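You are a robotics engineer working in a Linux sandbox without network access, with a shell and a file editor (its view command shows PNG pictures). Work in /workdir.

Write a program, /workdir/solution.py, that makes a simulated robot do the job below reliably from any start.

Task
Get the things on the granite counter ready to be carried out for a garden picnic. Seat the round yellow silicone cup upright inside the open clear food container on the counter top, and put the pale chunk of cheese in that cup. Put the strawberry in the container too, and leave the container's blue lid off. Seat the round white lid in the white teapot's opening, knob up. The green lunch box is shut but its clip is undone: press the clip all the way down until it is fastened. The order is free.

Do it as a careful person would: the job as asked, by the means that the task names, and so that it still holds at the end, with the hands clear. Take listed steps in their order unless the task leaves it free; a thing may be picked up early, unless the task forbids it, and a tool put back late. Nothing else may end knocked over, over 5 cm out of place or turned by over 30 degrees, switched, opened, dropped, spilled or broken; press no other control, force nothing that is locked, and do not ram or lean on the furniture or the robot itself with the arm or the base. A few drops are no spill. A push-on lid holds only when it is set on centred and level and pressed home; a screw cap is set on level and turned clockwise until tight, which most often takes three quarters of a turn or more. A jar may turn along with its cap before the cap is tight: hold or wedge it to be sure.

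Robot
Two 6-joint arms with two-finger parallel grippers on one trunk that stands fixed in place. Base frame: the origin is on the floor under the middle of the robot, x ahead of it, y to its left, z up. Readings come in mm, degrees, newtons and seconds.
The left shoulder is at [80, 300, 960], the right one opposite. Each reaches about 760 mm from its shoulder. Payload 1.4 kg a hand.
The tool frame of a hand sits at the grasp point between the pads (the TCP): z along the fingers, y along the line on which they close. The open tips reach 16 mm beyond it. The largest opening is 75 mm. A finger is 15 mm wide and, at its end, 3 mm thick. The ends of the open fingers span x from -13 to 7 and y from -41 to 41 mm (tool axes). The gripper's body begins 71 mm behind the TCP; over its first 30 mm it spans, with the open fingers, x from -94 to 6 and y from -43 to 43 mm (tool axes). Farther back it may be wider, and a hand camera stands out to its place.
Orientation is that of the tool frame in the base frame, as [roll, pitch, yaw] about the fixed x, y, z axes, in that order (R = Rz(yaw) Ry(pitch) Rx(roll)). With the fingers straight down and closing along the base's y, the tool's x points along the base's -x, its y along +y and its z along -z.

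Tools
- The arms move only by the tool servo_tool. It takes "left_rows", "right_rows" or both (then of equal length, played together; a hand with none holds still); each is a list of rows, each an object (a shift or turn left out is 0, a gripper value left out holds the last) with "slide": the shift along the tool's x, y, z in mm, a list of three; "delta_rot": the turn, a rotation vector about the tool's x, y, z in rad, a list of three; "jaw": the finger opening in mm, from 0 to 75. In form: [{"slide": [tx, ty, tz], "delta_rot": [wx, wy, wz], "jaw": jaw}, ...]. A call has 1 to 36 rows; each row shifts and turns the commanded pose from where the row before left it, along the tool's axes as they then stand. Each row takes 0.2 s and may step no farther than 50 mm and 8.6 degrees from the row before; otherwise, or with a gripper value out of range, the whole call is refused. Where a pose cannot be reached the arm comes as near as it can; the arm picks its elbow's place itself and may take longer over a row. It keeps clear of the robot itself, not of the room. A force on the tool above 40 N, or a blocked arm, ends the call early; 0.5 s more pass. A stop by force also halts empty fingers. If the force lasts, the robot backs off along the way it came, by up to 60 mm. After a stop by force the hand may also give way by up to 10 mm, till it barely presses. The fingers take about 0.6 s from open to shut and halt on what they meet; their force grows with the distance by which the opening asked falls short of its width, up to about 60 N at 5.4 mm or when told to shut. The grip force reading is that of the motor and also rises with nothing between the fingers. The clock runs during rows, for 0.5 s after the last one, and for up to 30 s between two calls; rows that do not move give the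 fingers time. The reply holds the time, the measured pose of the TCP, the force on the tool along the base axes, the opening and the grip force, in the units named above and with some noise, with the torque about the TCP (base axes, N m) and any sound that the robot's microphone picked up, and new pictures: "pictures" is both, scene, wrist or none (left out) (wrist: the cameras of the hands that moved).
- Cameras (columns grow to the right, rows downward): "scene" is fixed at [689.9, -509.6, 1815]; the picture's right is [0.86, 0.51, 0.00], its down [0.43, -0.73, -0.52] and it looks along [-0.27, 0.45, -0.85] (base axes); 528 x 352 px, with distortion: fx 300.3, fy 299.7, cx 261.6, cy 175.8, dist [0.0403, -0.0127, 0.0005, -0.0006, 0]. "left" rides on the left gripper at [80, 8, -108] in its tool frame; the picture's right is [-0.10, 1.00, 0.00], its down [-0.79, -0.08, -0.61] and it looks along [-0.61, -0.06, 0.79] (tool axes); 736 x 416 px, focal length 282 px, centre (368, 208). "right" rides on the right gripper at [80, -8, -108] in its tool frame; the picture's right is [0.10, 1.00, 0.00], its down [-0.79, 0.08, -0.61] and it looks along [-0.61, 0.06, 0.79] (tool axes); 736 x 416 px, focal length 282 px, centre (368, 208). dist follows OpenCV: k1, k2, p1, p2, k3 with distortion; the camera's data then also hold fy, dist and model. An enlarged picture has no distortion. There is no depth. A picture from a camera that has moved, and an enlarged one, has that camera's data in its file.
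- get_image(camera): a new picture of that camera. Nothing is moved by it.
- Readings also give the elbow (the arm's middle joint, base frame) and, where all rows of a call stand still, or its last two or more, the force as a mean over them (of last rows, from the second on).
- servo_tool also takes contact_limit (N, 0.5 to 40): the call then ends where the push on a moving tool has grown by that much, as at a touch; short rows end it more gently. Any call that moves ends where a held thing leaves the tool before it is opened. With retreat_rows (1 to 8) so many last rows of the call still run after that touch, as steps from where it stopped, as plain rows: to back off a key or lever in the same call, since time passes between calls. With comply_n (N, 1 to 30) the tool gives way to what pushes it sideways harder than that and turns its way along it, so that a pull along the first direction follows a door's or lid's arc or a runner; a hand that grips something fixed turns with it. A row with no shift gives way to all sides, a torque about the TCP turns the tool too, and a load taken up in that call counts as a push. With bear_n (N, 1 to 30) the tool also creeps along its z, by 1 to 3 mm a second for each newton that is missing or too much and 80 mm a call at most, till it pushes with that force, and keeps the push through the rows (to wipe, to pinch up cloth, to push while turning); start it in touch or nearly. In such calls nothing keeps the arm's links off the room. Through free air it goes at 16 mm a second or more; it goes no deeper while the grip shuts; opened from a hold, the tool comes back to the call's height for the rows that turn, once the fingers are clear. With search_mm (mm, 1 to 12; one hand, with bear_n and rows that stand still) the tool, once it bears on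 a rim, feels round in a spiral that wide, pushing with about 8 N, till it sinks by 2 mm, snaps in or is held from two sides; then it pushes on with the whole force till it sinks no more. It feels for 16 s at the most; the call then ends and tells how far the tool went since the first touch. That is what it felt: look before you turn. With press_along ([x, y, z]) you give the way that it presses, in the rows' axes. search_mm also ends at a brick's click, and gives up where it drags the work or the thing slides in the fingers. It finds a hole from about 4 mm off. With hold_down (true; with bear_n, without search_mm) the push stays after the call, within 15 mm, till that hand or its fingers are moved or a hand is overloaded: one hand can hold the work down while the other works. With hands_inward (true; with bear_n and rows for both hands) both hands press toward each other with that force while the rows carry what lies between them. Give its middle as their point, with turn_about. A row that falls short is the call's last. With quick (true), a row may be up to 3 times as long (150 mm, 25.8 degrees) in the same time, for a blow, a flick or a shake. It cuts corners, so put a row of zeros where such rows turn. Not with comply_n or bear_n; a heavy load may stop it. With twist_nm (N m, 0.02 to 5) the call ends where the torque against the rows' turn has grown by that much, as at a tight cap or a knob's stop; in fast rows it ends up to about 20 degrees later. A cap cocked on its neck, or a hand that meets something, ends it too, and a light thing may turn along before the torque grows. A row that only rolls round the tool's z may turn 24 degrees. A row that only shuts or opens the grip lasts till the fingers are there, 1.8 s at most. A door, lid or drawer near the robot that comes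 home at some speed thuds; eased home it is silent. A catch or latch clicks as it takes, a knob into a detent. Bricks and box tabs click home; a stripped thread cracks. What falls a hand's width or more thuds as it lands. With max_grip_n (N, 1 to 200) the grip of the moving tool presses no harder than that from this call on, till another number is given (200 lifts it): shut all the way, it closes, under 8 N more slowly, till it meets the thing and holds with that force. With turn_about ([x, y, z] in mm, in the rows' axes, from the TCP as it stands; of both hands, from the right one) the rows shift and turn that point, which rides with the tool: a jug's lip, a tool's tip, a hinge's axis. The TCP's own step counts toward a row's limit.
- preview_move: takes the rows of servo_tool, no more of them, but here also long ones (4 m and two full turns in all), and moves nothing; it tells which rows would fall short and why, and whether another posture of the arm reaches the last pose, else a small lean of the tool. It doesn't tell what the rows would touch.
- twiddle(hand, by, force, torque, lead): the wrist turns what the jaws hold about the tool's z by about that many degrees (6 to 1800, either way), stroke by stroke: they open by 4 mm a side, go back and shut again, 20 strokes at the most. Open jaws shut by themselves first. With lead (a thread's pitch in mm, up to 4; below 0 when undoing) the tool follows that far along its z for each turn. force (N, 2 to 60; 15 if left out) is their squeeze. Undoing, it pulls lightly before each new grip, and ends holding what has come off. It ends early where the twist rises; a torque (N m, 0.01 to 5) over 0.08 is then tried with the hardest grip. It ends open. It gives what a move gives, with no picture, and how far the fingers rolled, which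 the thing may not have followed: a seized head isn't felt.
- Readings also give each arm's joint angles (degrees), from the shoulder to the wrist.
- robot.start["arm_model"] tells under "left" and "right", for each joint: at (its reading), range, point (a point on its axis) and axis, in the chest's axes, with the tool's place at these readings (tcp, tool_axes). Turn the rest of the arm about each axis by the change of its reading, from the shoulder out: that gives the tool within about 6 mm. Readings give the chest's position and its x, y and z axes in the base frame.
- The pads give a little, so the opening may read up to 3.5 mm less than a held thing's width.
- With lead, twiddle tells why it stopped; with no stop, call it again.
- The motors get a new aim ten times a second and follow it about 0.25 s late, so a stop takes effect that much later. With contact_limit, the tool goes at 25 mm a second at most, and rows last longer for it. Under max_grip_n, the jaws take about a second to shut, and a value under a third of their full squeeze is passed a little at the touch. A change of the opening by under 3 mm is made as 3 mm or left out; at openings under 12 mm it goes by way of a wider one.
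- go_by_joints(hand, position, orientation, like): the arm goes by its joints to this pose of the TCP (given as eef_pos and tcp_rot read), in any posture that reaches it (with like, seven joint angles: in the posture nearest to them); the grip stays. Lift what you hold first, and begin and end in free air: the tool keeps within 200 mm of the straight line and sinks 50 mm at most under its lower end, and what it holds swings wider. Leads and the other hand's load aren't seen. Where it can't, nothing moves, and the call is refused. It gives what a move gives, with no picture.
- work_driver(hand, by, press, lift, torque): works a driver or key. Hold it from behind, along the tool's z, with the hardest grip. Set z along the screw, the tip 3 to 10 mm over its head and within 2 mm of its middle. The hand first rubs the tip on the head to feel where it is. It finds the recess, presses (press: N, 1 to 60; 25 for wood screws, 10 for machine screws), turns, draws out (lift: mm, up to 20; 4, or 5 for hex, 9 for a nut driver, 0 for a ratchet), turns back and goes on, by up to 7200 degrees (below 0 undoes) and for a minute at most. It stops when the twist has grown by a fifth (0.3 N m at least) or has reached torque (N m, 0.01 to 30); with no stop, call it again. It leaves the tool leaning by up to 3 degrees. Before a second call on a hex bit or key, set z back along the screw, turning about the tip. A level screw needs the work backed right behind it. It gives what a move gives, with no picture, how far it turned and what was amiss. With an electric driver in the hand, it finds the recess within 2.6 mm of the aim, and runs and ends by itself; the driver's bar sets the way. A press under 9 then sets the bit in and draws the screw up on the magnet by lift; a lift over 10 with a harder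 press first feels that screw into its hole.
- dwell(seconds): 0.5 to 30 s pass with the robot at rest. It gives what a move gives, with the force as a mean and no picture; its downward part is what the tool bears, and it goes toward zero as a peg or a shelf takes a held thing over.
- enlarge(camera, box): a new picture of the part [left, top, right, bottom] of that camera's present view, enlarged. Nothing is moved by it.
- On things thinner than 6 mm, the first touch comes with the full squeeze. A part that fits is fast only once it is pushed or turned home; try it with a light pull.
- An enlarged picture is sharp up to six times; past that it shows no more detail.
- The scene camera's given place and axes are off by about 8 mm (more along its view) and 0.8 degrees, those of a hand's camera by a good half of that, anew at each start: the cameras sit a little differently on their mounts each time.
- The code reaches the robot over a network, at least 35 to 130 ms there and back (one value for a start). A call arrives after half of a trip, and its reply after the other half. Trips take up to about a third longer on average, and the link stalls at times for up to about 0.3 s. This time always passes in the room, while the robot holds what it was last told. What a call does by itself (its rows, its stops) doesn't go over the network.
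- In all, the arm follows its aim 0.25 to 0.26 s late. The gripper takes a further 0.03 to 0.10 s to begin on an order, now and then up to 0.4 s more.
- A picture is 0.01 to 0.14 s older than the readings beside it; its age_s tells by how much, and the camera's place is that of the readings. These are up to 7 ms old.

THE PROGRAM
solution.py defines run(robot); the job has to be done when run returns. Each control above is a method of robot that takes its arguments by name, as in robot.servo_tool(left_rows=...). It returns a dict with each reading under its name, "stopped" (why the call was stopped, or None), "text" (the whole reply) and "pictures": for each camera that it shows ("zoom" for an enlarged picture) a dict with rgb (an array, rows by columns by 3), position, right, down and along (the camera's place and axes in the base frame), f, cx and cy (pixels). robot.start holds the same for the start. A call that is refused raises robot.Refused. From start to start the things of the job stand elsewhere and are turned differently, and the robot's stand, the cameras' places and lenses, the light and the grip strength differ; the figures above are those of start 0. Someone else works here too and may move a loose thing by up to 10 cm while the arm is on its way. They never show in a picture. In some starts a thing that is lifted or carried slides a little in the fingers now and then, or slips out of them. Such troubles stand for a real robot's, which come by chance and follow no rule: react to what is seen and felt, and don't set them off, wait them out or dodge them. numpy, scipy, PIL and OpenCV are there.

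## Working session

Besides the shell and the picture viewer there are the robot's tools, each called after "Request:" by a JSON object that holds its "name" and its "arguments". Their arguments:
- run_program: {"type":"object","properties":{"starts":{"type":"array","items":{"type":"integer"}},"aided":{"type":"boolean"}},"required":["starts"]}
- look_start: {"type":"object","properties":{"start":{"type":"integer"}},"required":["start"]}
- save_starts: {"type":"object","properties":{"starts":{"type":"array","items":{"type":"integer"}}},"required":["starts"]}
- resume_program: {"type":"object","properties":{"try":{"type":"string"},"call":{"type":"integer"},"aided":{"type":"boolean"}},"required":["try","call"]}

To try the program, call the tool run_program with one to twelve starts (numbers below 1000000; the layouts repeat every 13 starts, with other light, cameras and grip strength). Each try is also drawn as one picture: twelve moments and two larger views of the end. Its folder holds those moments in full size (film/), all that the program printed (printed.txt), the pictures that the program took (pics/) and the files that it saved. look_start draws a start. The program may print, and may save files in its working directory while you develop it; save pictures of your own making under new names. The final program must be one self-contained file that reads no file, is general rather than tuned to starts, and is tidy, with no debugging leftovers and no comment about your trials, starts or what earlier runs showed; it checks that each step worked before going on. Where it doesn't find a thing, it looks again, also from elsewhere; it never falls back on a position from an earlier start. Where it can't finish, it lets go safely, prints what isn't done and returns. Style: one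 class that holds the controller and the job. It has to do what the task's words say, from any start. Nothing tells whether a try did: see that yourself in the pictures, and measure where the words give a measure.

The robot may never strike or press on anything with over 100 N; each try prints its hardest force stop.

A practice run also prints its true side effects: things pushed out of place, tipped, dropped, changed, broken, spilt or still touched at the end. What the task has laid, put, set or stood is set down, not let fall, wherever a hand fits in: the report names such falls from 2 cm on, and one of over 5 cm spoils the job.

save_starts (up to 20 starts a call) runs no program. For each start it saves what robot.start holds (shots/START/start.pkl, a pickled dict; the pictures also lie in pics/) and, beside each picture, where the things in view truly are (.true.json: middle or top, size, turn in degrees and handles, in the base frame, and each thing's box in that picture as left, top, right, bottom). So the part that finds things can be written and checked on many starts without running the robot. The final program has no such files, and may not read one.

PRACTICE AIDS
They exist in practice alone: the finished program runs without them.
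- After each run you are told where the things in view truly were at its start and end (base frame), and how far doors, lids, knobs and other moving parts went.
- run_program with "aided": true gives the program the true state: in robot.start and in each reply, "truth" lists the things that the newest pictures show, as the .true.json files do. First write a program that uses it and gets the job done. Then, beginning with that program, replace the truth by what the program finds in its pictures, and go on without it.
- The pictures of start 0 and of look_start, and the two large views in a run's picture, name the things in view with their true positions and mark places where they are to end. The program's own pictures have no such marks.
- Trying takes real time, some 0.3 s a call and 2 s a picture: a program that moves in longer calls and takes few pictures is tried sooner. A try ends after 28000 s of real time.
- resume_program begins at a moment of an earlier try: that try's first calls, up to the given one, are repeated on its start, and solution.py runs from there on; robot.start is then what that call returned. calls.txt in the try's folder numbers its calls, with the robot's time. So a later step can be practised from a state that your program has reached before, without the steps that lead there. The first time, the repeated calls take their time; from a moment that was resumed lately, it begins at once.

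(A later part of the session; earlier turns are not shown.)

Request:
{"name": "run_program", "arguments": {"starts": [66,67,68,69,70,71,72,73,74,75,76,78], "aided": true}}

```text
start 66: the program ran to its end; ended at 316 s after 182 calls; force stops 0; side effects: none; picture: runs/072_start66/film.png
truly, at the start (base frame, mm): muffin cup middle [635.0, 82.0, 930.0], turned -5.0 degrees; food container middle [617.0, -63.0, 943.0], turned 173.0 degrees; parmesan chunk middle [506.0, -62.0, 927.0], turned 11.0 degrees; strawberry middle [440.0, 66.0, 928.0], turned -36.0 degrees; teapot lid middle [515.0, -283.0, 934.0], turned -9.0 degrees; teapot middle [749.0, -286.0, 973.0], turned -57.0 degrees; lunch box clip middle [539.0, 252.0, 976.0], turned to 90.0 degrees (shut 0.0, open 90.0); dishwasher start button middle [426.0, -575.0, 835.0], slid to -0.0 (shut 0.0, open 3.0); lunch box middle [626.0, 252.0, 936.0], turned -90.0 degrees; lunch box lid middle [627.0, 254.0, 982.0], turned to -0.0 degrees (shut 0.0, open 105.0); narrow cabinet drawer middle [631.0, 137.0, 775.0], slid to 0.0 (shut 0.0, open 400.0); dishwasher door middle [455.0, -372.0, 489.0], turned to 0.0 degrees (shut 0.0, open 88.0)
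truly, at the end (base frame, mm): muffin cup middle [636.0, -75.0, 934.0], turned -38.0 degrees; food container middle [616.0, -63.0, 943.0], turned 173.0 degrees; parmesan chunk middle [635.0, -74.0, 950.0], turned 25.0 degrees; strawberry middle [602.0, -52.0, 932.0], turned -86.0 degrees; teapot lid middle [754.0, -288.0, 1043.0], turned -8.0 degrees; teapot middle [749.0, -286.0, 973.0], turned -56.0 degrees; lunch box clip middle [550.0, 252.0, 949.0], turned to 0.0 degrees (shut 0.0, open 90.0); dishwasher start button middle [426.0, -575.0, 835.0], slid to -0.0 (shut 0.0, open 3.0); lunch box lid middle [627.0, 254.0, 982.0], turned to -0.0 degrees (shut 0.0, open 105.0); lunch box middle [627.0, 252.0, 936.0], turned -90.0 degrees; toaster dial middle [660.0, 619.0, 961.0], turned to 120.0 degrees (shut 0.0, open 240.0)
truly, parts that move: lunch box clip turns from 0 (shut) to 90 (open) degrees: 90 at the start, -0 to 90 on the way, 0 at the end; dishwasher start button slides from 0 (shut) to 3 (open) mm: -0 at the start, -0 to -0 on the way, -0 at the end; lunch box lid turns from 0 (shut) to 105 (open) degrees: -0 at the start, -0 to -0 on the way, -0 at the end; narrow cabinet drawer slides from 0 (shut) to 400 (open) mm: 0 at the start, 0 to 0 on the way, 0 at the end; dishwasher door turns from 0 (shut) to 88 (open) degrees: 0 at the start, 0 to 0 on the way, 0 at the end; toaster dial turns from 0 (shut) to 240 (open) degrees: 120 at the start, 120 to 120 on the way, 120 at the end; toaster cancel button slides from 0 (shut) to 3 (open) mm: -0 at the start, -0 to -0 on the way, -0 at the end; garbage disposal switch turns from -24 (shut) to 24 (open) degrees: -24 at the start, -24 to -24 on the way, -24 at the end
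END calls 182 cpu 42

start 67: the program ran to its end; ended at 349 s after 196 calls; force stops 0; side effects: none; picture: runs/072_start67/film.png
truly, at the start (base frame, mm): muffin cup middle [481.0, 166.0, 930.0], turned -85.0 degrees; food container middle [579.0, -34.0, 943.0], turned 7.0 degrees; parmesan chunk middle [436.0, -98.0, 927.0], turned -79.0 degrees; strawberry middle [559.0, 67.0, 928.0], turned 6.0 degrees; teapot lid middle [467.0, -288.0, 934.0], turned 110.0 degrees; teapot middle [752.0, -237.0, 973.0], turned 20.0 degrees; lunch box clip middle [539.0, 264.0, 976.0], turned to 90.0 degrees (shut 0.0, open 90.0); dishwasher start button middle [426.0, -475.0, 835.0], slid to -0.0 (shut 0.0, open 3.0); lunch box middle [626.0, 264.0, 936.0], turned -90.0 degrees; lunch box lid middle [627.0, 266.0, 982.0], turned to -0.0 degrees (shut 0.0, open 105.0); narrow cabinet drawer middle [631.0, 237.0, 775.0], slid to 0.0 (shut 0.0, open 400.0); dishwasher door middle [455.0, -272.0, 489.0], turned to 0.0 degrees (shut 0.0, open 88.0)
truly, at the end (base frame, mm): muffin cup middle [576.0, -29.0, 934.0], turned -96.0 degrees; food container middle [578.0, -36.0, 943.0], turned 8.0 degrees; parmesan chunk middle [579.0, -28.0, 944.0], turned -71.0 degrees; strawberry middle [610.0, -47.0, 932.0], turned -27.0 degrees; teapot lid middle [758.0, -236.0, 1043.0], turned 129.0 degrees; teapot middle [752.0, -237.0, 973.0], turned 20.0 degrees; lunch box clip middle [555.0, 264.0, 949.0], turned to 0.0 degrees (shut 0.0, open 90.0); dishwasher start button middle [426.0, -475.0, 835.0], slid to -0.0 (shut 0.0, open 3.0); lunch box lid middle [632.0, 266.0, 982.0], turned to -0.0 degrees (shut 0.0, open 105.0); lunch box middle [631.0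, 264.0, 936.0], turned -90.0 degrees
truly, parts that move: lunch box clip turns from 0 (shut) to 90 (open) degrees: 90 at the start, 0 to 90 on the way, 0 at the end; dishwasher start button slides from 0 (shut) to 3 (open) mm: -0 at the start, -0 to -0 on the way, -0 at the end; lunch box lid turns from 0 (shut) to 105 (open) degrees: -0 at the start, -0 to -0 on the way, -0 at the end; narrow cabinet drawer slides from 0 (shut) to 400 (open) mm: 0 at the start, 0 to 0 on the way, 0 at the end; dishwasher door turns from 0 (shut) to 88 (open) degrees: 0 at the start, 0 to 0 on the way, 0 at the end; toaster cancel button slides from 0 (shut) to 3 (open) mm: -0 at the start, -0 to -0 on the way, -0 at the end
END calls 196 cpu 48

start 68: the program ran to its end; ended at 377 s after 220 calls; force stops 0; side effects: none; picture: runs/072_start68/film.png
truly, at the start (base frame, mm): muffin cup middle [531.0, 244.0, 930.0], turned -18.0 degrees; food container middle [662.0, 124.0, 943.0], turned 115.0 degrees; parmesan chunk middle [520.0, 51.0, 927.0], turned -31.0 degrees; strawberry middle [467.0, 134.0, 928.0], turned 0.0 degrees; teapot lid middle [419.0, -221.0, 934.0], turned -2.0 degrees; teapot middle [679.0, -236.0, 973.0], turned -53.0 degrees; lunch box clip middle [591.0, 360.0, 976.0], turned to 90.0 degrees (shut 0.0, open 90.0); dishwasher start button middle [326.0, -275.0, 835.0], slid to -0.0 (shut 0.0, open 3.0); narrow cabinet drawer middle [531.0, 437.0, 775.0], slid to 0.0 (shut 0.0, open 400.0); lunch box lid middle [679.0, 362.0, 982.0], turned to -0.0 degrees (shut 0.0, open 105.0); lunch box middle [678.0, 360.0, 936.0], turned -90.0 degrees
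truly, at the end (base frame, mm): muffin cup middle [659.0, 141.0, 934.0], turned -1.0 degrees; food container middle [656.0, 122.0, 943.0], turned 118.0 degrees; parmesan chunk middle [658.0, 140.0, 948.0], turned -36.0 degrees; strawberry middle [685.0, 104.0, 932.0], turned 7.0 degrees; teapot lid middle [679.0, -240.0, 1043.0], turned 18.0 degrees; teapot middle [680.0, -236.0, 973.0], turned -52.0 degrees; lunch box clip middle [603.0, 360.0, 949.0], turned to -0.0 degrees (shut 0.0, open 90.0); lunch box lid middle [680.0, 362.0, 982.0], turned to -0.0 degrees (shut 0.0, open 105.0); lunch box middle [680.0, 360.0, 936.0], turned -90.0 degrees
truly, parts that move: lunch box clip turns from 0 (shut) to 90 (open) degrees: 90 at the start, -0 to 90 on the way, -0 at the end; dishwasher start button slides from 0 (shut) to 3 (open) mm: -0 at the start, -0 to -0 on the way, -0 at the end; narrow cabinet drawer slides from 0 (shut) to 400 (open) mm: 0 at the start, 0 to 0 on the way, 0 at the end; lunch box lid turns from 0 (shut) to 105 (open) degrees: -0 at the start, -0 to -0 on the way, -0 at the end; sink tip-out front turns from 0 (shut) to 38 (open) degrees: -0 at the start, -0 to -0 on the way, -0 at the end; garbage disposal switch turns from -24 (shut) to 24 (open) degrees: -24 at the start, -24 to -24 on the way, -24 at the end
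TROUBLE stopped in row 6 (right hand): the held thing left the tool; the commanded pose is now the measured one
END calls 220 cpu 66

start 69: the program ran to its end; ended at 313 s after 190 calls; force stops 0; side effects: none; picture: runs/072_start69/film.png
truly, at the start (base frame, mm): muffin cup middle [490.0, 100.0, 930.0], turned 100.0 degrees; food container middle [619.0, -80.0, 943.0], turned -85.0 degrees; parmesan chunk middle [432.0, -13.0, 927.0], turned 89.0 degrees; strawberry middle [509.0, -24.0, 928.0], turned 119.0 degrees; teapot lid middle [470.0, -195.0, 934.0], turned -55.0 degrees; teapot middle [698.0, -313.0, 973.0], turned -114.0 degrees; lunch box clip middle [539.0, 234.0, 976.0], turned to 90.0 degrees (shut 0.0, open 90.0); dishwasher start button middle [426.0, -475.0, 835.0], slid to -0.0 (shut 0.0, open 3.0); lunch box middle [626.0, 234.0, 936.0], turned -90.0 degrees; lunch box lid middle [627.0, 236.0, 982.0], turned to -0.0 degrees (shut 0.0, open 105.0); narrow cabinet drawer middle [631.0, 237.0, 775.0], slid to 0.0 (shut 0.0, open 400.0); dishwasher door middle [455.0, -272.0, 489.0], turned to 0.0 degrees (shut 0.0, open 88.0)
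truly, at the end (base frame, mm): muffin cup middle [618.0, -57.0, 934.0], turned 82.0 degrees; food container middle [619.0, -80.0, 943.0], turned -85.0 degrees; parmesan chunk middle [618.0, -57.0, 951.0], turned 116.0 degrees; strawberry middle [638.0, -109.0, 932.0], turned 88.0 degrees; teapot lid middle [698.0, -313.0, 1043.0], turned -70.0 degrees; teapot middle [698.0, -313.0, 973.0], turned -114.0 degrees; lunch box clip middle [551.0, 234.0, 949.0], turned to -0.0 degrees (shut 0.0, open 90.0); dishwasher start button middle [426.0, -475.0, 835.0], slid to -0.0 (shut 0.0, open 3.0); lunch box lid middle [628.0, 236.0, 982.0], turned to -0.0 degrees (shut 0.0, open 105.0); lunch box middle [627.0, 234.0, 936.0], turned -90.0 degrees
truly, parts that move: lunch box clip turns from 0 (shut) to 90 (open) degrees: 90 at the start, -0 to 90 on the way, -0 at the end; dishwasher start button slides from 0 (shut) to 3 (open) mm: -0 at the start, -0 to -0 on the way, -0 at the end; lunch box lid turns from 0 (shut) to 105 (open) degrees: -0 at the start, -0 to -0 on the way, -0 at the end; narrow cabinet drawer slides from 0 (shut) to 400 (open) mm: 0 at the start, 0 to 0 on the way, 0 at the end; dishwasher door turns from 0 (shut) to 88 (open) degrees: 0 at the start, 0 to 0 on the way, 0 at the end; toaster cancel button slides from 0 (shut) to 3 (open) mm: -0 at the start, -0 to -0 on the way, -0 at the end; garbage disposal switch turns from -24 (shut) to 24 (open) degrees: -24 at the start, -24 to -24 on the way, -24 at the end
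END calls 190 cpu 42

start 70: the program ran to its end; ended at 413 s after 242 calls; force stops 0; side effects: food container was pushed out of place; picture: runs/072_start70/film.png
truly, at the start (base frame, mm): muffin cup middle [650.0, 190.0, 930.0], turned 46.0 degrees; food container middle [616.0, 47.0, 943.0], turned -161.0 degrees; parmesan chunk middle [454.0, 131.0, 927.0], turned -176.0 degrees; strawberry middle [453.0, 232.0, 928.0], turned -64.0 degrees; teapot lid middle [507.0, -127.0, 934.0], turned -154.0 degrees; teapot middle [650.0, -166.0, 973.0], turned -90.0 degrees; lunch box clip middle [539.0, 370.0, 976.0], turned to 90.0 degrees (shut 0.0, open 90.0); dishwasher start button middle [426.0, -325.0, 835.0], slid to -0.0 (shut 0.0, open 3.0); lunch box middle [626.0, 370.0, 936.0], turned -90.0 degrees; lunch box lid middle [627.0, 372.0, 982.0], turned to -0.0 degrees (shut 0.0, open 105.0); narrow cabinet drawer middle [631.0, 387.0, 775.0], slid to 0.0 (shut 0.0, open 400.0)
truly, at the end (base frame, mm): muffin cup middle [492.0, 8.0, 934.0], turned 13.0 degrees; food container middle [497.0, 25.0, 943.0], turned -151.0 degrees; parmesan chunk middle [492.0, 7.0, 951.0], turned 136.0 degrees; strawberry middle [539.0, 20.0, 932.0], turned -83.0 degrees; teapot lid middle [653.0, -168.0, 1043.0], turned -162.0 degrees; teapot middle [650.0, -166.0, 973.0], turned -91.0 degrees; lunch box clip middle [551.0, 370.0, 949.0], turned to -0.0 degrees (shut 0.0, open 90.0); dishwasher start button middle [426.0, -325.0, 835.0], slid to -0.0 (shut 0.0, open 3.0); lunch box lid middle [628.0, 372.0, 982.0], turned to -0.0 degrees (shut 0.0, open 105.0); lunch box middle [627.0, 370.0, 936.0], turned -90.0 degrees
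truly, parts that move: lunch box clip turns from 0 (shut) to 90 (open) degrees: 90 at the start, 0 to 90 on the way, -0 at the end; dishwasher start button slides from 0 (shut) to 3 (open) mm: -0 at the start, -0 to -0 on the way, -0 at the end; lunch box lid turns from 0 (shut) to 105 (open) degrees: -0 at the start, -0 to -0 on the way, -0 at the end; narrow cabinet drawer slides from 0 (shut) to 400 (open) mm: 0 at the start, 0 to 0 on the way, 0 at the end; garbage disposal switch turns from -24 (shut) to 24 (open) degrees: -24 at the start, -24 to -24 on the way, -24 at the end; toaster cancel button slides from 0 (shut) to 3 (open) mm: -0 at the start, -0 to -0 on the way, -0 at the end
TROUBLE the cup did not stay where it was put
TROUBLE the cup is not where it was
END calls 242 cpu 85

start 71: the program ran to its end; ended at 301 s after 179 calls; force stops 0; side effects: none; picture: runs/072_start71/film.png
truly, at the start (base frame, mm): muffin cup middle [601.0, 159.0, 930.0], turned 20.0 degrees; food container middle [552.0, 43.0, 943.0], turned -8.0 degrees; parmesan chunk middle [415.0, 53.0, 927.0], turned 166.0 degrees; strawberry middle [408.0, 195.0, 928.0], turned -22.0 degrees; teapot lid middle [467.0, -99.0, 934.0], turned 7.0 degrees; teapot middle [682.0, -249.0, 973.0], turned 25.0 degrees; lunch box clip middle [489.0, 367.0, 976.0], turned to 90.0 degrees (shut 0.0, open 90.0); dishwasher start button middle [376.0, -325.0, 835.0], slid to -0.0 (shut 0.0, open 3.0); lunch box middle [576.0, 367.0, 936.0], turned -90.0 degrees; lunch box lid middle [577.0, 369.0, 982.0], turned to -0.0 degrees (shut 0.0, open 105.0); narrow cabinet drawer middle [581.0, 387.0, 775.0], slid to 0.0 (shut 0.0, open 400.0); dishwasher door middle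 [405.0, -122.0, 489.0], turned to 0.0 degrees (shut 0.0, open 88.0)
truly, at the end (base frame, mm): muffin cup middle [573.0, 32.0, 934.0], turned -3.0 degrees; food container middle [551.0, 43.0, 943.0], turned -8.0 degrees; parmesan chunk middle [572.0, 32.0, 951.0], turned 149.0 degrees; strawberry middle [533.0, 45.0, 932.0], turned -3.0 degrees; teapot lid middle [684.0, -245.0, 1043.0], turned -10.0 degrees; teapot middle [682.0, -249.0, 973.0], turned 24.0 degrees; lunch box clip middle [506.0, 367.0, 949.0], turned to 0.0 degrees (shut 0.0, open 90.0); lunch box lid middle [583.0, 369.0, 982.0], turned to -0.0 degrees (shut 0.0, open 105.0); dishwasher start button middle [376.0, -325.0, 835.0], slid to -0.0 (shut 0.0, open 3.0); lunch box middle [582.0, 367.0, 936.0], turned -90.0 degrees; narrow cabinet drawer middle [581.0, 387.0, 775.0], slid to 0.0 (shut 0.0, open 400.0)
truly, parts that move: lunch box clip turns from 0 (shut) to 90 (open) degrees: 90 at the start, 0 to 90 on the way, 0 at the end; dishwasher start button slides from 0 (shut) to 3 (open) mm: -0 at the start, -0 to -0 on the way, -0 at the end; lunch box lid turns from 0 (shut) to 105 (open) degrees: -0 at the start, -0 to -0 on the way, -0 at the end; narrow cabinet drawer slides from 0 (shut) to 400 (open) mm: 0 at the start, 0 to 0 on the way, 0 at the end; dishwasher door turns from 0 (shut) to 88 (open) degrees: 0 at the start, 0 to 0 on the way, 0 at the end; garbage disposal switch turns from -24 (shut) to 24 (open) degrees: -24 at the start, -24 to -24 on the way, -24 at the end; toaster cancel button slides from 0 (shut) to 3 (open) mm: -0 at the start, -0 to -0 on the way, -0 at the end
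END calls 179 cpu 44

start 72: the program ran to its end; ended at 343 s after 196 calls; force stops 0; side effects: none; picture: runs/072_start72/film.png
truly, at the start (base frame, mm): muffin cup middle [557.0, 131.0, 930.0], turned -97.0 degrees; food container middle [550.0, -13.0, 943.0], turned -90.0 degrees; parmesan chunk middle [451.0, -68.0, 927.0], turned 146.0 degrees; strawberry middle [409.0, 111.0, 928.0], turned 90.0 degrees; teapot lid middle [452.0, -312.0, 934.0], turned 179.0 degrees; teapot middle [646.0, -264.0, 973.0], turned -55.0 degrees; lunch box clip middle [489.0, 297.0, 976.0], turned to 90.0 degrees (shut 0.0, open 90.0); dishwasher start button middle [376.0, -275.0, 835.0], slid to -0.0 (shut 0.0, open 3.0); lunch box middle [576.0, 297.0, 936.0], turned -90.0 degrees; lunch box lid middle [577.0, 299.0, 982.0], turned to -0.0 degrees (shut 0.0, open 105.0); narrow cabinet drawer middle [581.0, 437.0, 775.0], slid to 0.0 (shut 0.0, open 400.0)
truly, at the end (base frame, mm): muffin cup middle [540.0, -34.0, 934.0], turned -161.0 degrees; food container middle [550.0, -13.0, 943.0], turned -90.0 degrees; parmesan chunk middle [539.0, -35.0, 948.0], turned 155.0 degrees; strawberry middle [562.0, 9.0, 932.0], turned 127.0 degrees; teapot lid middle [650.0, -266.0, 1043.0], turned -179.0 degrees; teapot middle [646.0, -264.0, 973.0], turned -55.0 degrees; lunch box clip middle [501.0, 297.0, 949.0], turned to -0.0 degrees (shut 0.0, open 90.0); lunch box lid middle [578.0, 299.0, 982.0], turned to -0.0 degrees (shut 0.0, open 105.0); lunch box middle [577.0, 297.0, 936.0], turned -90.0 degrees
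truly, parts that move: lunch box clip turns from 0 (shut) to 90 (open) degrees: 90 at the start, -0 to 90 on the way, -0 at the end; dishwasher start button slides from 0 (shut) to 3 (open) mm: -0 at the start, -0 to -0 on the way, -0 at the end; lunch box lid turns from 0 (shut) to 105 (open) degrees: -0 at the start, -0 to -0 on the way, -0 at the end; narrow cabinet drawer slides from 0 (shut) to 400 (open) mm: 0 at the start, 0 to 0 on the way, 0 at the end; garbage disposal switch turns from -24 (shut) to 24 (open) degrees: -24 at the start, -24 to -24 on the way, -24 at the end; dishwasher door turns from 0 (shut) to 88 (open) degrees: 0 at the start, 0 to 0 on the way, 0 at the end
END calls 196 cpu 47

start 73: the program ran to its end; ended at 367 s after 209 calls; force stops 0; side effects: none; picture: runs/072_start73/film.png
truly, at the start (base frame, mm): muffin cup middle [537.0, 102.0, 930.0], turned -162.0 degrees; food container middle [544.0, -44.0, 943.0], turned -4.0 degrees; parmesan chunk middle [404.0, 82.0, 927.0], turned 52.0 degrees; strawberry middle [426.0, 133.0, 928.0], turned 108.0 degrees; teapot lid middle [504.0, -328.0, 934.0], turned -173.0 degrees; teapot middle [686.0, -284.0, 973.0], turned -62.0 degrees; lunch box clip middle [489.0, 291.0, 976.0], turned to 90.0 degrees (shut 0.0, open 90.0); dishwasher start button middle [376.0, -525.0, 835.0], slid to -0.0 (shut 0.0, open 3.0); lunch box middle [576.0, 291.0, 936.0], turned -90.0 degrees; lunch box lid middle [577.0, 293.0, 982.0], turned to -0.0 degrees (shut 0.0, open 105.0); narrow cabinet drawer middle [581.0, 187.0, 775.0], slid to 0.0 (shut 0.0, open 400.0); dishwasher door middle [405.0, -322.0, 489.0], turned to 0.0 degrees (shut 0.0, open 88.0)
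truly, at the end (base frame, mm): muffin cup middle [564.0, -38.0, 934.0], turned -160.0 degrees; food container middle [544.0, -44.0, 943.0], turned -3.0 degrees; parmesan chunk middle [564.0, -38.0, 951.0], turned 46.0 degrees; strawberry middle [513.0, -37.0, 932.0], turned 74.0 degrees; teapot lid middle [691.0, -286.0, 1043.0], turned -165.0 degrees; teapot middle [686.0, -284.0, 973.0], turned -62.0 degrees; lunch box clip middle [500.0, 291.0, 949.0], turned to 0.0 degrees (shut 0.0, open 90.0); lunch box lid middle [577.0, 293.0, 982.0], turned to -0.0 degrees (shut 0.0, open 105.0); dishwasher start button middle [376.0, -525.0, 835.0], slid to -0.0 (shut 0.0, open 3.0); lunch box middle [576.0, 291.0, 936.0], turned -90.0 degrees; toaster dial middle [610.0, 669.0, 961.0], turned to 120.0 degrees (shut 0.0, open 240.0); toaster lever middle [705.0, 635.0, 1023.0], slid to -0.0 (shut 0.0, open 60.0)
truly, parts that move: lunch box clip turns from 0 (shut) to 90 (open) degrees: 90 at the start, -0 to 90 on the way, 0 at the end; dishwasher start button slides from 0 (shut) to 3 (open) mm: -0 at the start, -0 to -0 on the way, -0 at the end; lunch box lid turns from 0 (shut) to 105 (open) degrees: -0 at the start, -0 to -0 on the way, -0 at the end; narrow cabinet drawer slides from 0 (shut) to 400 (open) mm: 0 at the start, 0 to 0 on the way, 0 at the end; dishwasher door turns from 0 (shut) to 88 (open) degrees: 0 at the start, 0 to 0 on the way, 0 at the end; toaster dial turns from 0 (shut) to 240 (open) degrees: 120 at the start, 120 to 120 on the way, 120 at the end; toaster lever slides from 0 (shut) to 60 (open) mm: -0 at the start, -0 to -0 on the way, -0 at the end; toaster cancel button slides from 0 (shut) to 3 (open) mm: -0 at the start, -0 to -0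 on the way, -0 at the end
TROUBLE the lid is not where it was
TROUBLE the lid is not where it was
END calls 209 cpu 52

start 74: the program ran to its end; ended at 383 s after 214 calls; force stops 0; side effects: none; picture: runs/072_start74/film.png
truly, at the start (base frame, mm): muffin cup middle [601.0, 95.0, 930.0], turned 75.0 degrees; food container middle [575.0, -25.0, 943.0], turned -179.0 degrees; parmesan chunk middle [550.0, -133.0, 927.0], turned 112.0 degrees; strawberry middle [470.0, 9.0, 928.0], turned -108.0 degrees; teapot lid middle [497.0, -267.0, 934.0], turned 44.0 degrees; teapot middle [787.0, -275.0, 973.0], turned -67.0 degrees; lunch box clip middle [539.0, 260.0, 976.0], turned to 90.0 degrees (shut 0.0, open 90.0); dishwasher start button middle [426.0, -275.0, 835.0], slid to -0.0 (shut 0.0, open 3.0); lunch box middle [626.0, 260.0, 936.0], turned -90.0 degrees; lunch box lid middle [627.0, 262.0, 982.0], turned to -0.0 degrees (shut 0.0, open 105.0); narrow cabinet drawer middle [631.0, 437.0, 775.0], slid to 0.0 (shut 0.0, open 400.0)
truly, at the end (base frame, mm): muffin cup middle [592.0, -41.0, 934.0], turned 20.0 degrees; food container middle [577.0, -28.0, 943.0], turned 179.0 degrees; parmesan chunk middle [592.0, -40.0, 950.0], turned 88.0 degrees; strawberry middle [563.0, -9.0, 932.0], turned -100.0 degrees; teapot lid middle [786.0, -276.0, 1043.0], turned 74.0 degrees; teapot middle [787.0, -275.0, 973.0], turned -67.0 degrees; lunch box clip middle [551.0, 260.0, 949.0], turned to 0.0 degrees (shut 0.0, open 90.0); dishwasher start button middle [426.0, -275.0, 835.0], slid to -0.0 (shut 0.0, open 3.0); lunch box lid middle [628.0, 262.0, 982.0], turned to -0.0 degrees (shut 0.0, open 105.0); lunch box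 middle [627.0, 260.0, 936.0], turned -90.0 degrees
truly, parts that move: lunch box clip turns from 0 (shut) to 90 (open) degrees: 90 at the start, -0 to 90 on the way, 0 at the end; dishwasher start button slides from 0 (shut) to 3 (open) mm: -0 at the start, -0 to -0 on the way, -0 at the end; lunch box lid turns from 0 (shut) to 105 (open) degrees: -0 at the start, -0 to -0 on the way, -0 at the end; narrow cabinet drawer slides from 0 (shut) to 400 (open) mm: 0 at the start, 0 to 0 on the way, 0 at the end; garbage disposal switch turns from -24 (shut) to 24 (open) degrees: -24 at the start, -24 to -24 on the way, -24 at the end; dishwasher door turns from 0 (shut) to 88 (open) degrees: 0 at the start, 0 to 0 on the way, 0 at the end
TROUBLE stopped in row 5 (right hand): the held thing left the tool; the commanded pose is now the measured one
END calls 214 cpu 51

start 75: the program ran to its end; ended at 308 s after 187 calls; force stops 0; side effects: none; picture: runs/072_start75/film.png
truly, at the start (base frame, mm): muffin cup middle [566.0, 143.0, 930.0], turned -14.0 degrees; food container middle [533.0, 28.0, 943.0], turned 4.0 degrees; parmesan chunk middle [417.0, 89.0, 927.0], turned 14.0 degrees; strawberry middle [426.0, 211.0, 928.0], turned 43.0 degrees; teapot lid middle [461.0, -122.0, 934.0], turned -74.0 degrees; teapot middle [676.0, -324.0, 973.0], turned -158.0 degrees; lunch box clip middle [489.0, 321.0, 976.0], turned to 90.0 degrees (shut 0.0, open 90.0); lunch box middle [576.0, 321.0, 936.0], turned -90.0 degrees; lunch box lid middle [577.0, 323.0, 982.0], turned to -0.0 degrees (shut 0.0, open 105.0); narrow cabinet drawer middle [581.0, 487.0, 775.0], slid to 0.0 (shut 0.0, open 400.0)
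truly, at the end (base frame, mm): muffin cup middle [552.0, 36.0, 934.0], turned -34.0 degrees; food container middle [533.0, 28.0, 943.0], turned 4.0 degrees; parmesan chunk middle [552.0, 36.0, 951.0], turned -11.0 degrees; strawberry middle [515.0, 8.0, 932.0], turned 24.0 degrees; teapot lid middle [675.0, -324.0, 1043.0], turned -87.0 degrees; teapot middle [676.0, -325.0, 973.0], turned -157.0 degrees; lunch box clip middle [501.0, 321.0, 949.0], turned to 0.0 degrees (shut 0.0, open 90.0); lunch box lid middle [578.0, 323.0, 982.0], turned to -0.0 degrees (shut 0.0, open 105.0); lunch box middle [577.0, 321.0, 936.0], turned -90.0 degrees
truly, parts that move: lunch box clip turns from 0 (shut) to 90 (open) degrees: 90 at the start, -0 to 90 on the way, 0 at the end; lunch box lid turns from 0 (shut) to 105 (open) degrees: -0 at the start, -0 to -0 on the way, -0 at the end; narrow cabinet drawer slides from 0 (shut) to 400 (open) mm: 0 at the start, 0 to 0 on the way, 0 at the end; garbage disposal switch turns from -24 (shut) to 24 (open) degrees: -24 at the start, -24 to -24 on the way, -24 at the end
END calls 187 cpu 41

start 76: the program ran to its end; ended at 311 s after 181 calls; force stops 0; side effects: none; picture: runs/072_start76/film.png
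truly, at the start (base frame, mm): muffin cup middle [516.0, 189.0, 930.0], turned -91.0 degrees; food container middle [576.0, 64.0, 943.0], turned -79.0 degrees; parmesan chunk middle [526.0, -71.0, 927.0], turned 74.0 degrees; strawberry middle [412.0, 180.0, 928.0], turned -48.0 degrees; teapot lid middle [420.0, -165.0, 934.0], turned 12.0 degrees; teapot middle [694.0, -266.0, 973.0], turned -162.0 degrees; lunch box clip middle [489.0, 360.0, 976.0], turned to 90.0 degrees (shut 0.0, open 90.0); dishwasher start button middle [376.0, -325.0, 835.0], slid to -0.0 (shut 0.0, open 3.0); lunch box middle [576.0, 360.0, 936.0], turned -90.0 degrees; lunch box lid middle [577.0, 362.0, 982.0], turned to -0.0 degrees (shut 0.0, open 105.0); narrow cabinet drawer middle [581.0, 387.0, 775.0], slid to 0.0 (shut 0.0, open 400.0); dishwasher door middle [405.0, -122.0, 489.0], turned to 0.0 degrees (shut 0.0, open 88.0)
truly, at the end (base frame, mm): muffin cup middle [569.0, 62.0, 934.0], turned -108.0 degrees; food container middle [576.0, 64.0, 943.0], turned -79.0 degrees; parmesan chunk middle [569.0, 62.0, 948.0], turned 25.0 degrees; strawberry middle [606.0, 36.0, 932.0], turned -44.0 degrees; teapot lid middle [692.0, -264.0, 1043.0], turned -2.0 degrees; teapot middle [694.0, -266.0, 973.0], turned -162.0 degrees; lunch box clip middle [502.0, 360.0, 949.0], turned to 0.0 degrees (shut 0.0, open 90.0); lunch box lid middle [579.0, 362.0, 982.0], turned to -0.0 degrees (shut 0.0, open 105.0); lunch box middle [579.0, 360.0, 936.0], turned -90.0 degrees; narrow cabinet drawer middle [581.0, 387.0, 775.0], slid to 0.0 (shut 0.0, open 400.0)
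truly, parts that move: lunch box clip turns from 0 (shut) to 90 (open) degrees: 90 at the start, 0 to 90 on the way, 0 at the end; dishwasher start button slides from 0 (shut) to 3 (open) mm: -0 at the start, -0 to -0 on the way, -0 at the end; lunch box lid turns from 0 (shut) to 105 (open) degrees: -0 at the start, -0 to -0 on the way, -0 at the end; narrow cabinet drawer slides from 0 (shut) to 400 (open) mm: 0 at the start, 0 to 0 on the way, 0 at the end; dishwasher door turns from 0 (shut) to 88 (open) degrees: 0 at the start, 0 to 0 on the way, 0 at the end; double wall cupboard right door turns from 0 (shut) to 105 (open) degrees: 0 at the start, 0 to 0 on the way, 0 at the end; garbage disposal switch turns from -24 (shut) to 24 (open) degrees: -24 at the start, -24 to -24 on the way, -24 at the end
END calls 181 cpu 44

start 78: the program ran to its end; ended at 302 s after 179 calls; force stops 0; side effects: none; picture: runs/072_start78/film.png
truly, at the start (base frame, mm): muffin cup middle [577.0, 217.0, 930.0], turned -76.0 degrees; food container middle [566.0, 98.0, 943.0], turned -165.0 degrees; parmesan chunk middle [406.0, 77.0, 927.0], turned -130.0 degrees; strawberry middle [430.0, 295.0, 928.0], turned 155.0 degrees; teapot lid middle [408.0, -32.0, 934.0], turned -101.0 degrees; teapot middle [615.0, -295.0, 973.0], turned 179.0 degrees; lunch box clip middle [489.0, 383.0, 976.0], turned to 90.0 degrees (shut 0.0, open 90.0); dishwasher start button middle [376.0, -325.0, 835.0], slid to -0.0 (shut 0.0, open 3.0); lunch box middle [576.0, 383.0, 936.0], turned -90.0 degrees; lunch box lid middle [577.0, 385.0, 982.0], turned to -0.0 degrees (shut 0.0, open 105.0); narrow cabinet drawer middle [581.0, 387.0, 775.0], slid to 0.0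 (shut 0.0, open 400.0); dishwasher door middle [405.0, -122.0, 489.0], turned to 0.0 degrees (shut 0.0, open 88.0)
truly, at the end (base frame, mm): muffin cup middle [581.0, 114.0, 934.0], turned -70.0 degrees; food container middle [566.0, 98.0, 943.0], turned -165.0 degrees; parmesan chunk middle [581.0, 113.0, 948.0], turned -117.0 degrees; strawberry middle [548.0, 87.0, 932.0], turned 177.0 degrees; teapot lid middle [608.0, -295.0, 1043.0], turned -144.0 degrees; teapot middle [615.0, -295.0, 973.0], turned 178.0 degrees; lunch box clip middle [505.0, 383.0, 949.0], turned to 0.0 degrees (shut 0.0, open 90.0); lunch box lid middle [582.0, 385.0, 982.0], turned to -0.0 degrees (shut 0.0, open 105.0); lunch box middle [581.0, 383.0, 936.0], turned -90.0 degrees
truly, parts that move: lunch box clip turns from 0 (shut) to 90 (open) degrees: 90 at the start, 0 to 90 on the way, 0 at the end; dishwasher start button slides from 0 (shut) to 3 (open) mm: -0 at the start, -0 to -0 on the way, -0 at the end; lunch box lid turns from 0 (shut) to 105 (open) degrees: -0 at the start, -0 to -0 on the way, -0 at the end; narrow cabinet drawer slides from 0 (shut) to 400 (open) mm: 0 at the start, 0 to 0 on the way, 0 at the end; dishwasher door turns from 0 (shut) to 88 (open) degrees: 0 at the start, 0 to 0 on the way, 0 at the end; garbage disposal switch turns from -24 (shut) to 24 (open) degrees: -24 at the start, -24 to -24 on the way, -24 at the end; toaster cancel button slides from 0 (shut) to 3 (open) mm: -0 at the start, -0 to -0 on the way, -0 at the end
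END calls 179 cpu 43
```

```bash
cd /workdir; sed -n '/^berry/,/^mark cup/p' runs/072_start70/log.txt | sed 's/np.float64//g;s/np.int64//g' | cut -c1-200 | tr -s ' '
```

```text
berry namespace(risk=(5.636276590751175), hand='left', pinch=(18), yaw=(350.0), goal=array([606.2, 15. , 932.2, -9.8, 6.5, -21.1]))
relay 5.686008813118268 [445.7 233.2 916. 0. 0. 112.6]
 [67] look left 294 moved [-0.4 0.2 0.6] at [411.5 234.4 999.6] tilt 41
 take berry [451.7 230.4 925.6] [ 0. 0. 350.] d [-0.5 0.3 0. ] sup 0.99 fill 0.67 TRUE [453. 232. 928.] -64.0 23
 [70] look left 299 moved [-0.3 -0. -0.6] at [444.2 232.6 961.6] tilt 48
 take berry [451.3 230.6 925.6] [ 0. 0. 350.] d [-0.4 0.2 0. ] sup 0.96 fill 0.81 TRUE [453. 232. 928.] -64.0 23
 [74] look left 127 moved [ 0.2 0.4 -0.2] at [446. 233.6 935.8] tilt 44
 take berry [451. 230.6 925.6] [ 0. 0. 350.] d [-0.3 -0. 0. ] sup 0.88 fill 0.86 TRUE [453. 232. 928.] -64.0 23
 shut berry gap 26.5 1.5 TRUE [453. 234. 928.] -63.0 23
 [101] look left 295 moved [-0. -0.2 0.3] at [446.4 231.9 974.4] tilt 50
 hold [0.4 0. 0.4 0. 0. 0. 0. ]
 in hand berry [452.8 231. 964.7] [ -1.2 -5.7 -10.1] d [0. 0. 0.] sup 0.00 fill 0.86 gap 26.5 1.8 TRUE [454. 233. 967.] -65.0 28
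 put risk 6.841577732592066 [ 27.7 -16.7 11.5]
 [103] look left 292 moved [ 0.7 0.4 -0.4] at [ 598.8 72.6 1039. ] tilt 46
 hold [0.4 0. 0.4 0. 0. 0. 0. ]
 in hand berry [ 604.1 70.2 1029. ] [ 8.1 -8.6 -47.4] d [0. 0. 0.] sup 0.00 fill 0.85 gap 26.5 2.2 TRUE [ 605. 72. 1031.] -103.0 20
 host container [614.7 44.6 942.8] [ 0. 0. 17.9] d [-0.3 -0.1 0. ] sup 0.85 fill 0.98 gap 26.5 2.2 TRUE [616. 47. 943.] -161.0 0
 [108] look left 267 moved [0.1 0. 0.3] at [ 637.7 38.5 1007.4] tilt 55
 hold [0.4 0. 0.4 0. 0. 0. 0. ]
 in hand berry [644.1 34.9 998.4] [ 1.7 -15.3 -48. ] d [0. 0. 0.] sup 0.00 fill 0.85 gap 26.5 1.8 TRUE [ 645. 37. 1000.] -106.0 29
 host container [687. 59.5 942.8] [0. 0. 7.9] d [72.1 14.8 0. ] sup 0.26 fill 0.28 gap 26.5 1.8 TRUE [616. 47. 943.] -161.0 0
 [111] look left 201 moved [-0.3 -0.2 0.3] at [637.6 39.4 976.5] tilt 52
 hold [0.1 0. 0.1 0. 0. 0. 0. ]
 in hand berry [643.5 36. 967.1] [ 2.9 -12.4 -47.8] d [0. 0. 0.] sup 0.00 fill 0.85 gap 26.5 1.7 TRUE [644. 38. 969.] -105.0 26
 host container [614.8 45.3 942.8] [ 0. 0. 19.2] d [-0.1 0.6 0. ] sup 0.49 fill 0.08 gap 26.5 1.7 TRUE [616. 47. 943.] -161.0 0
 down berry [644.6 37.6 936.2] [ 4.3 -9.8 -47.6] d [ 0.1 0.6 -0.7] sup 0.00 gap 26.5 1.7 TRUE [645. 39. 938.] -104.0 24
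 [121] look left 242 moved [-0. -0.6 -0.1] at [ 537.7 55. 1032.3] tilt 37
 check container [614. 45.5 942.8] [ 0. 0. 18.6] d [-0.9 0.8 0. ] sup 0.76 TRUE [616. 47. 943.] -161.0 0
 check berry [647. 36.4 929.6] [ 0. 0. -48.] d [ 1.4 -2.8 0. ] sup 0.90 fill 0.38 TRUE [647. 39. 932.] -100.0 23
mark berry call 121
cup namespace(risk=(6.972410273334846), hand='left', pinch=(14), yaw=(140.0), goal=array([600.6, 33.5, 931.9, 1.6, 4.8, 106.9]))
relay 7.052659529079607 [ 569.9 164.7 916. 0. 0. -152.5]
 [123] look left 255 moved [ 0.5 -0.4 0.1] at [ 590. 195.8 1030.2] tilt 41
 take cup [648.7 188.1 929.2] [ 0. 0. 140.] d [1.5 0. 0. ] sup 0.90 fill 0.91 TRUE [650. 190. 930.] 46.0 0
 [128] look left 242 moved [ 0.2 -0.6 -0.2] at [618.7 206.4 973.3] tilt 42
 take cup [648.2 188. 929.2] [ 0. 0. 140.] d [-0.5 -0.1 0. ] sup 0.88 fill 0.94 TRUE [650. 190. 930.] 46.0 0
 [131] look left 280 moved [-0.1 0.3 -0.1] at [618.3 207.3 948.5] tilt 40
 take cup [648.3 188.1 929.2] [ 0. 0. 140.] d [0.1 0. 0. ] sup 0.92 fill 0.92 TRUE [650. 190. 930.] 46.0 0
 shut cup gap 4.9 8.0 TRUE [649. 194. 932.] 46.0 2
 [135] look left 213 moved [-0.7 0.5 -1.5] at [615.7 209.1 984.7] tilt 43
 hold [-2.8 0. -4. 0. 1.8 0. 0.3]
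 in hand cup [644.2 190.7 971.5] [ -2.1 -2.2 139.4] d [-2.4 0.3 4.4] sup 0.89 fill 0.67 gap 5.0 8.1 TRUE [647. 195. 972.] 46.0 5
 put risk 8.692812539473188 [-21.3 -7.9 17.6]
 [137] look left 233 moved [-0.2 -1.1 0.6] at [ 539.5 55.9 1038.5] tilt 42
 hold [ 0. 0. 0.1 0. -0. 0. 0.2]
 in hand cup [ 558.4 28.9 1022.9] [ 1.9 -0.8 116.1] d [ 0. -0. -0.1] sup 0.92 fill 0.68 gap 5.0 7.6 TRUE [ 561. 33. 1021.] 22.0 2
 host container [615.4 44.7 942.8] [ 0. 0. 18.6] d [ 1.3 -0.8 0. ] sup 0.78 fill 0.78 gap 5.0 7.6 TRUE [616. 47. 943.] -161.0 0
 [141] look left 232 moved [0.3 0.4 0.2] at [ 576.9 57.9 1024.1] tilt 46
 hold [ 0.1 0. 0.1 0. -0.7 0. 0.3]
 in hand cup [ 596.6 30.8 1009.5] [ 2.1 -4.9 115.9] d [ 0.4 0.1 -0.1] sup 0.85 fill 0.67 gap 5.0 7.9 TRUE [ 599. 35. 1008.] 22.0 5
 host container [616.5 44.8 942.8] [ 0. 0. 19.1] d [ 2.4 -0.7 0. ] sup 0.78 fill 0.80 gap 5.0 7.9 TRUE [616. 47. 943.] -161.0 0
 [143] look left 234 moved [-0.1 -0. -0.2] at [579.1 56.2 988.7] tilt 42
 hold [-0.1 0. -0.1 0. 1.3 0. 0.3]
 in hand cup [597. 29.2 972.2] [ 3.2 0.2 114.7] d [-0.7 -0.3 0.1] sup 0.93 fill 0.62 gap 5.0 7.1 TRUE [600. 33. 970.] 21.0 3
 host container [615.4 44.5 942.8] [ 0. 0. 19.1] d [ 1.3 -1. 0. ] sup 0.81 fill 0.79 gap 5.0 7.1 TRUE [616. 47. 943.] -161.0 0
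 down cup [595.7 29.9 946.1] [ 4.1 2.6 114.5] d [-1.3 -0.2 -0.7] sup 0.00 gap 4.9 8.1 TRUE [599. 34. 944.] 21.0 4
 [159] look left 319 moved [0. 0.1 0.1] at [ 584.6 62.3 1024.7] tilt 33
 check container [610.9 46. 942.8] [ 0. 0. 16.4] d [-3.2 0.4 0. ] sup 0.92 TRUE [613. 48. 943.] -164.0 0
 check cup [597.7 32.1 933.2] [ 0. 0. 112.4] d [ 6.4 -0.1 0. ] sup 0.26 fill 0.83 TRUE [602. 26. 942.] 11.0 27
 check free cup [601.7 23.6 938.8] [-26.3 -0.9 112.4] d [ 10.6 -15.3 7.2] sup 0.95 TRUE [602. 26. 942.] 11.0 27
TROUBLE the cup did not stay where it was put
 [161] look left 332 moved [-0.1 0.2 -0. ] at [ 549.3 74.7 1056.8] tilt 33
 locate container [611.1 45.9 942.8] [ 0. 0. 15.8] d [ 0.2 -0.1 0. ] sup 0.77 TRUE [613. 48. 943.] -164.0 0
 [163] look left 314 moved [ 0. 0.4 -0.4] at [ 579.4 69.2 1017.6] tilt 32
 check container [610.9 45.8 942.8] [ 0. 0. 16.] d [-0.2 -0.1 0. ] sup 0.89 TRUE [613. 48. 943.] -164.0 0
 check cup [608.6 19.8 933.2] [ 0. 0. 112.] d [ 6.9 3. -7.2] sup 0.40 fill 0.83 TRUE [602. 26. 942.] 11.0 27
 check free cup [601.8 23.5 938.9] [-26.4 -1.1 112. ] d [ 0.3 -0. 0.1] sup 0.97 TRUE [602. 26. 942.] 11.0 27
cup namespace(risk=(13.624578106778106), hand='right', pinch=(23), yaw=(290.0), goal=array([594.4, 48.5, 929.4, -4.4, -2.2, -83.4]))
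relay 9.352986669581712 [495.6 13. 916. 0. 0. 83.7]
 [166] look right 183 moved [-1. 0.5 -0.2] at [ 557.3 -9.3 1046.6] tilt 45
 take cup [602.4 24.8 938.9] [-26.4 -1.1 290. ] d [0.6 1.2 0. ] sup 0.95 fill 0.39 TRUE [602. 26. 942.] 11.0 27
 [169] look right 190 moved [ 0.5 -0.3 -0.4] at [608.5 2.7 995.1] tilt 54
 take cup [612. 28.2 938.9] [-26.4 -1.1 290. ] d [9.6 3.4 0. ] sup 0.00 fill 0.01 TRUE [602. 26. 942.] 11.0 27
 [173] look right 242 moved [0.4 0.1 0.8] at [610.7 2. 970. ] tilt 53
 take cup [602.4 24.8 938.9] [-26.4 -1.1 290. ] d [0. 0. 0.] sup 0.00 fill 0.00 TRUE [602. 26. 942.] 11.0 27
 shut cup gap 3.1 8.8 TRUE [604. 41. 939.] 5.0 6
 [177] look right 179 moved [-0.1 -0. -0.9] at [ 604. 0.2 1040. ] tilt 58
 hold [ 0.4 0. 0.3 0. -0.5 0. 0. ]
 in hand cup [ 598.7 23.4 1009.5] [-23.4 -5.9 -70.9] d [0. 0. 0.] sup 0.00 fill 0.00 gap 2.9 8.1 TRUE [598. 34. 999.] 5.0 9
 put risk 0.4568227301308215 None
 [179] look right 222 moved [-0.5 -0.1 0.3] at [ 459.7 -46.2 1004.4] tilt 43
 hold [ 0.8 0. 0.6 0. -0.8 0. 0.1]
 in hand cup [445.7 -16.9 983.5] [-10.9 16.4 -70. ] d [0. 0. 0.] sup 0.00 fill 0.00 gap 2.9 7.9 TRUE [442. -5. 976.] 3.0 16
 host cup gap 2.9 7.9 TRUE [442. -5. 976.] 3.0 16
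 host cup gap 2.9 8.2 TRUE [494. 28. 955.] 4.0 20
 host cup gap 2.9 8.2 TRUE [494. 29. 944.] 5.0 20
 down cup [497.5 14.4 946.4] [ 3.4 -2.6 -70.1] d [ 2.6 2.3 15.2] sup 0.00 gap 2.9 7.8 TRUE [492. 26. 943.] 7.0 20
cup namespace(risk=(5.2906508009448165), hand='left', pinch=(14), yaw=(80.0), goal=array([593.2, 36.5, 930.3, 4.9, 3.3, 119.9]))
 [198] look left 284 moved [-0.1 -0.2 0.1] at [ 475.4 67. 1025.4] tilt 41
 take cup [491.6 4. 929.2] [ 0. 0. 80.] d [ -6.6 -11.3 0. ] sup 0.61 fill 0.80 TRUE [490. 10. 934.] 13.0 0
TROUBLE the cup is not where it was
 [200] look left 365 moved [ 0. -0.1 0.1] at [ 552.6 91.3 1057.7] tilt 39
 locate container [493.8 25. 942.8] [ 0. 0. 28.2] d [-117.1 -20.8 0. ] sup 0.88 TRUE [495. 27. 943.] -152.0 0
 [202] look left 248 moved [ 0.1 0.2 -0.2] at [ 484.6 50. 1005.7] tilt 23
 check container [493.2 25.1 942.8] [ 0. 0. 29.2] d [-0.6 0.1 0. ] sup 0.94 TRUE [495. 27. 943.] -152.0 0
 check cup [488.3 7.6 933.2] [ 0. 0. -69.1] d [-9.4 -7.9 4. ] sup 0.87 fill 0.94 TRUE [490. 10. 934.] 13.0 0
mark cup call 202
```

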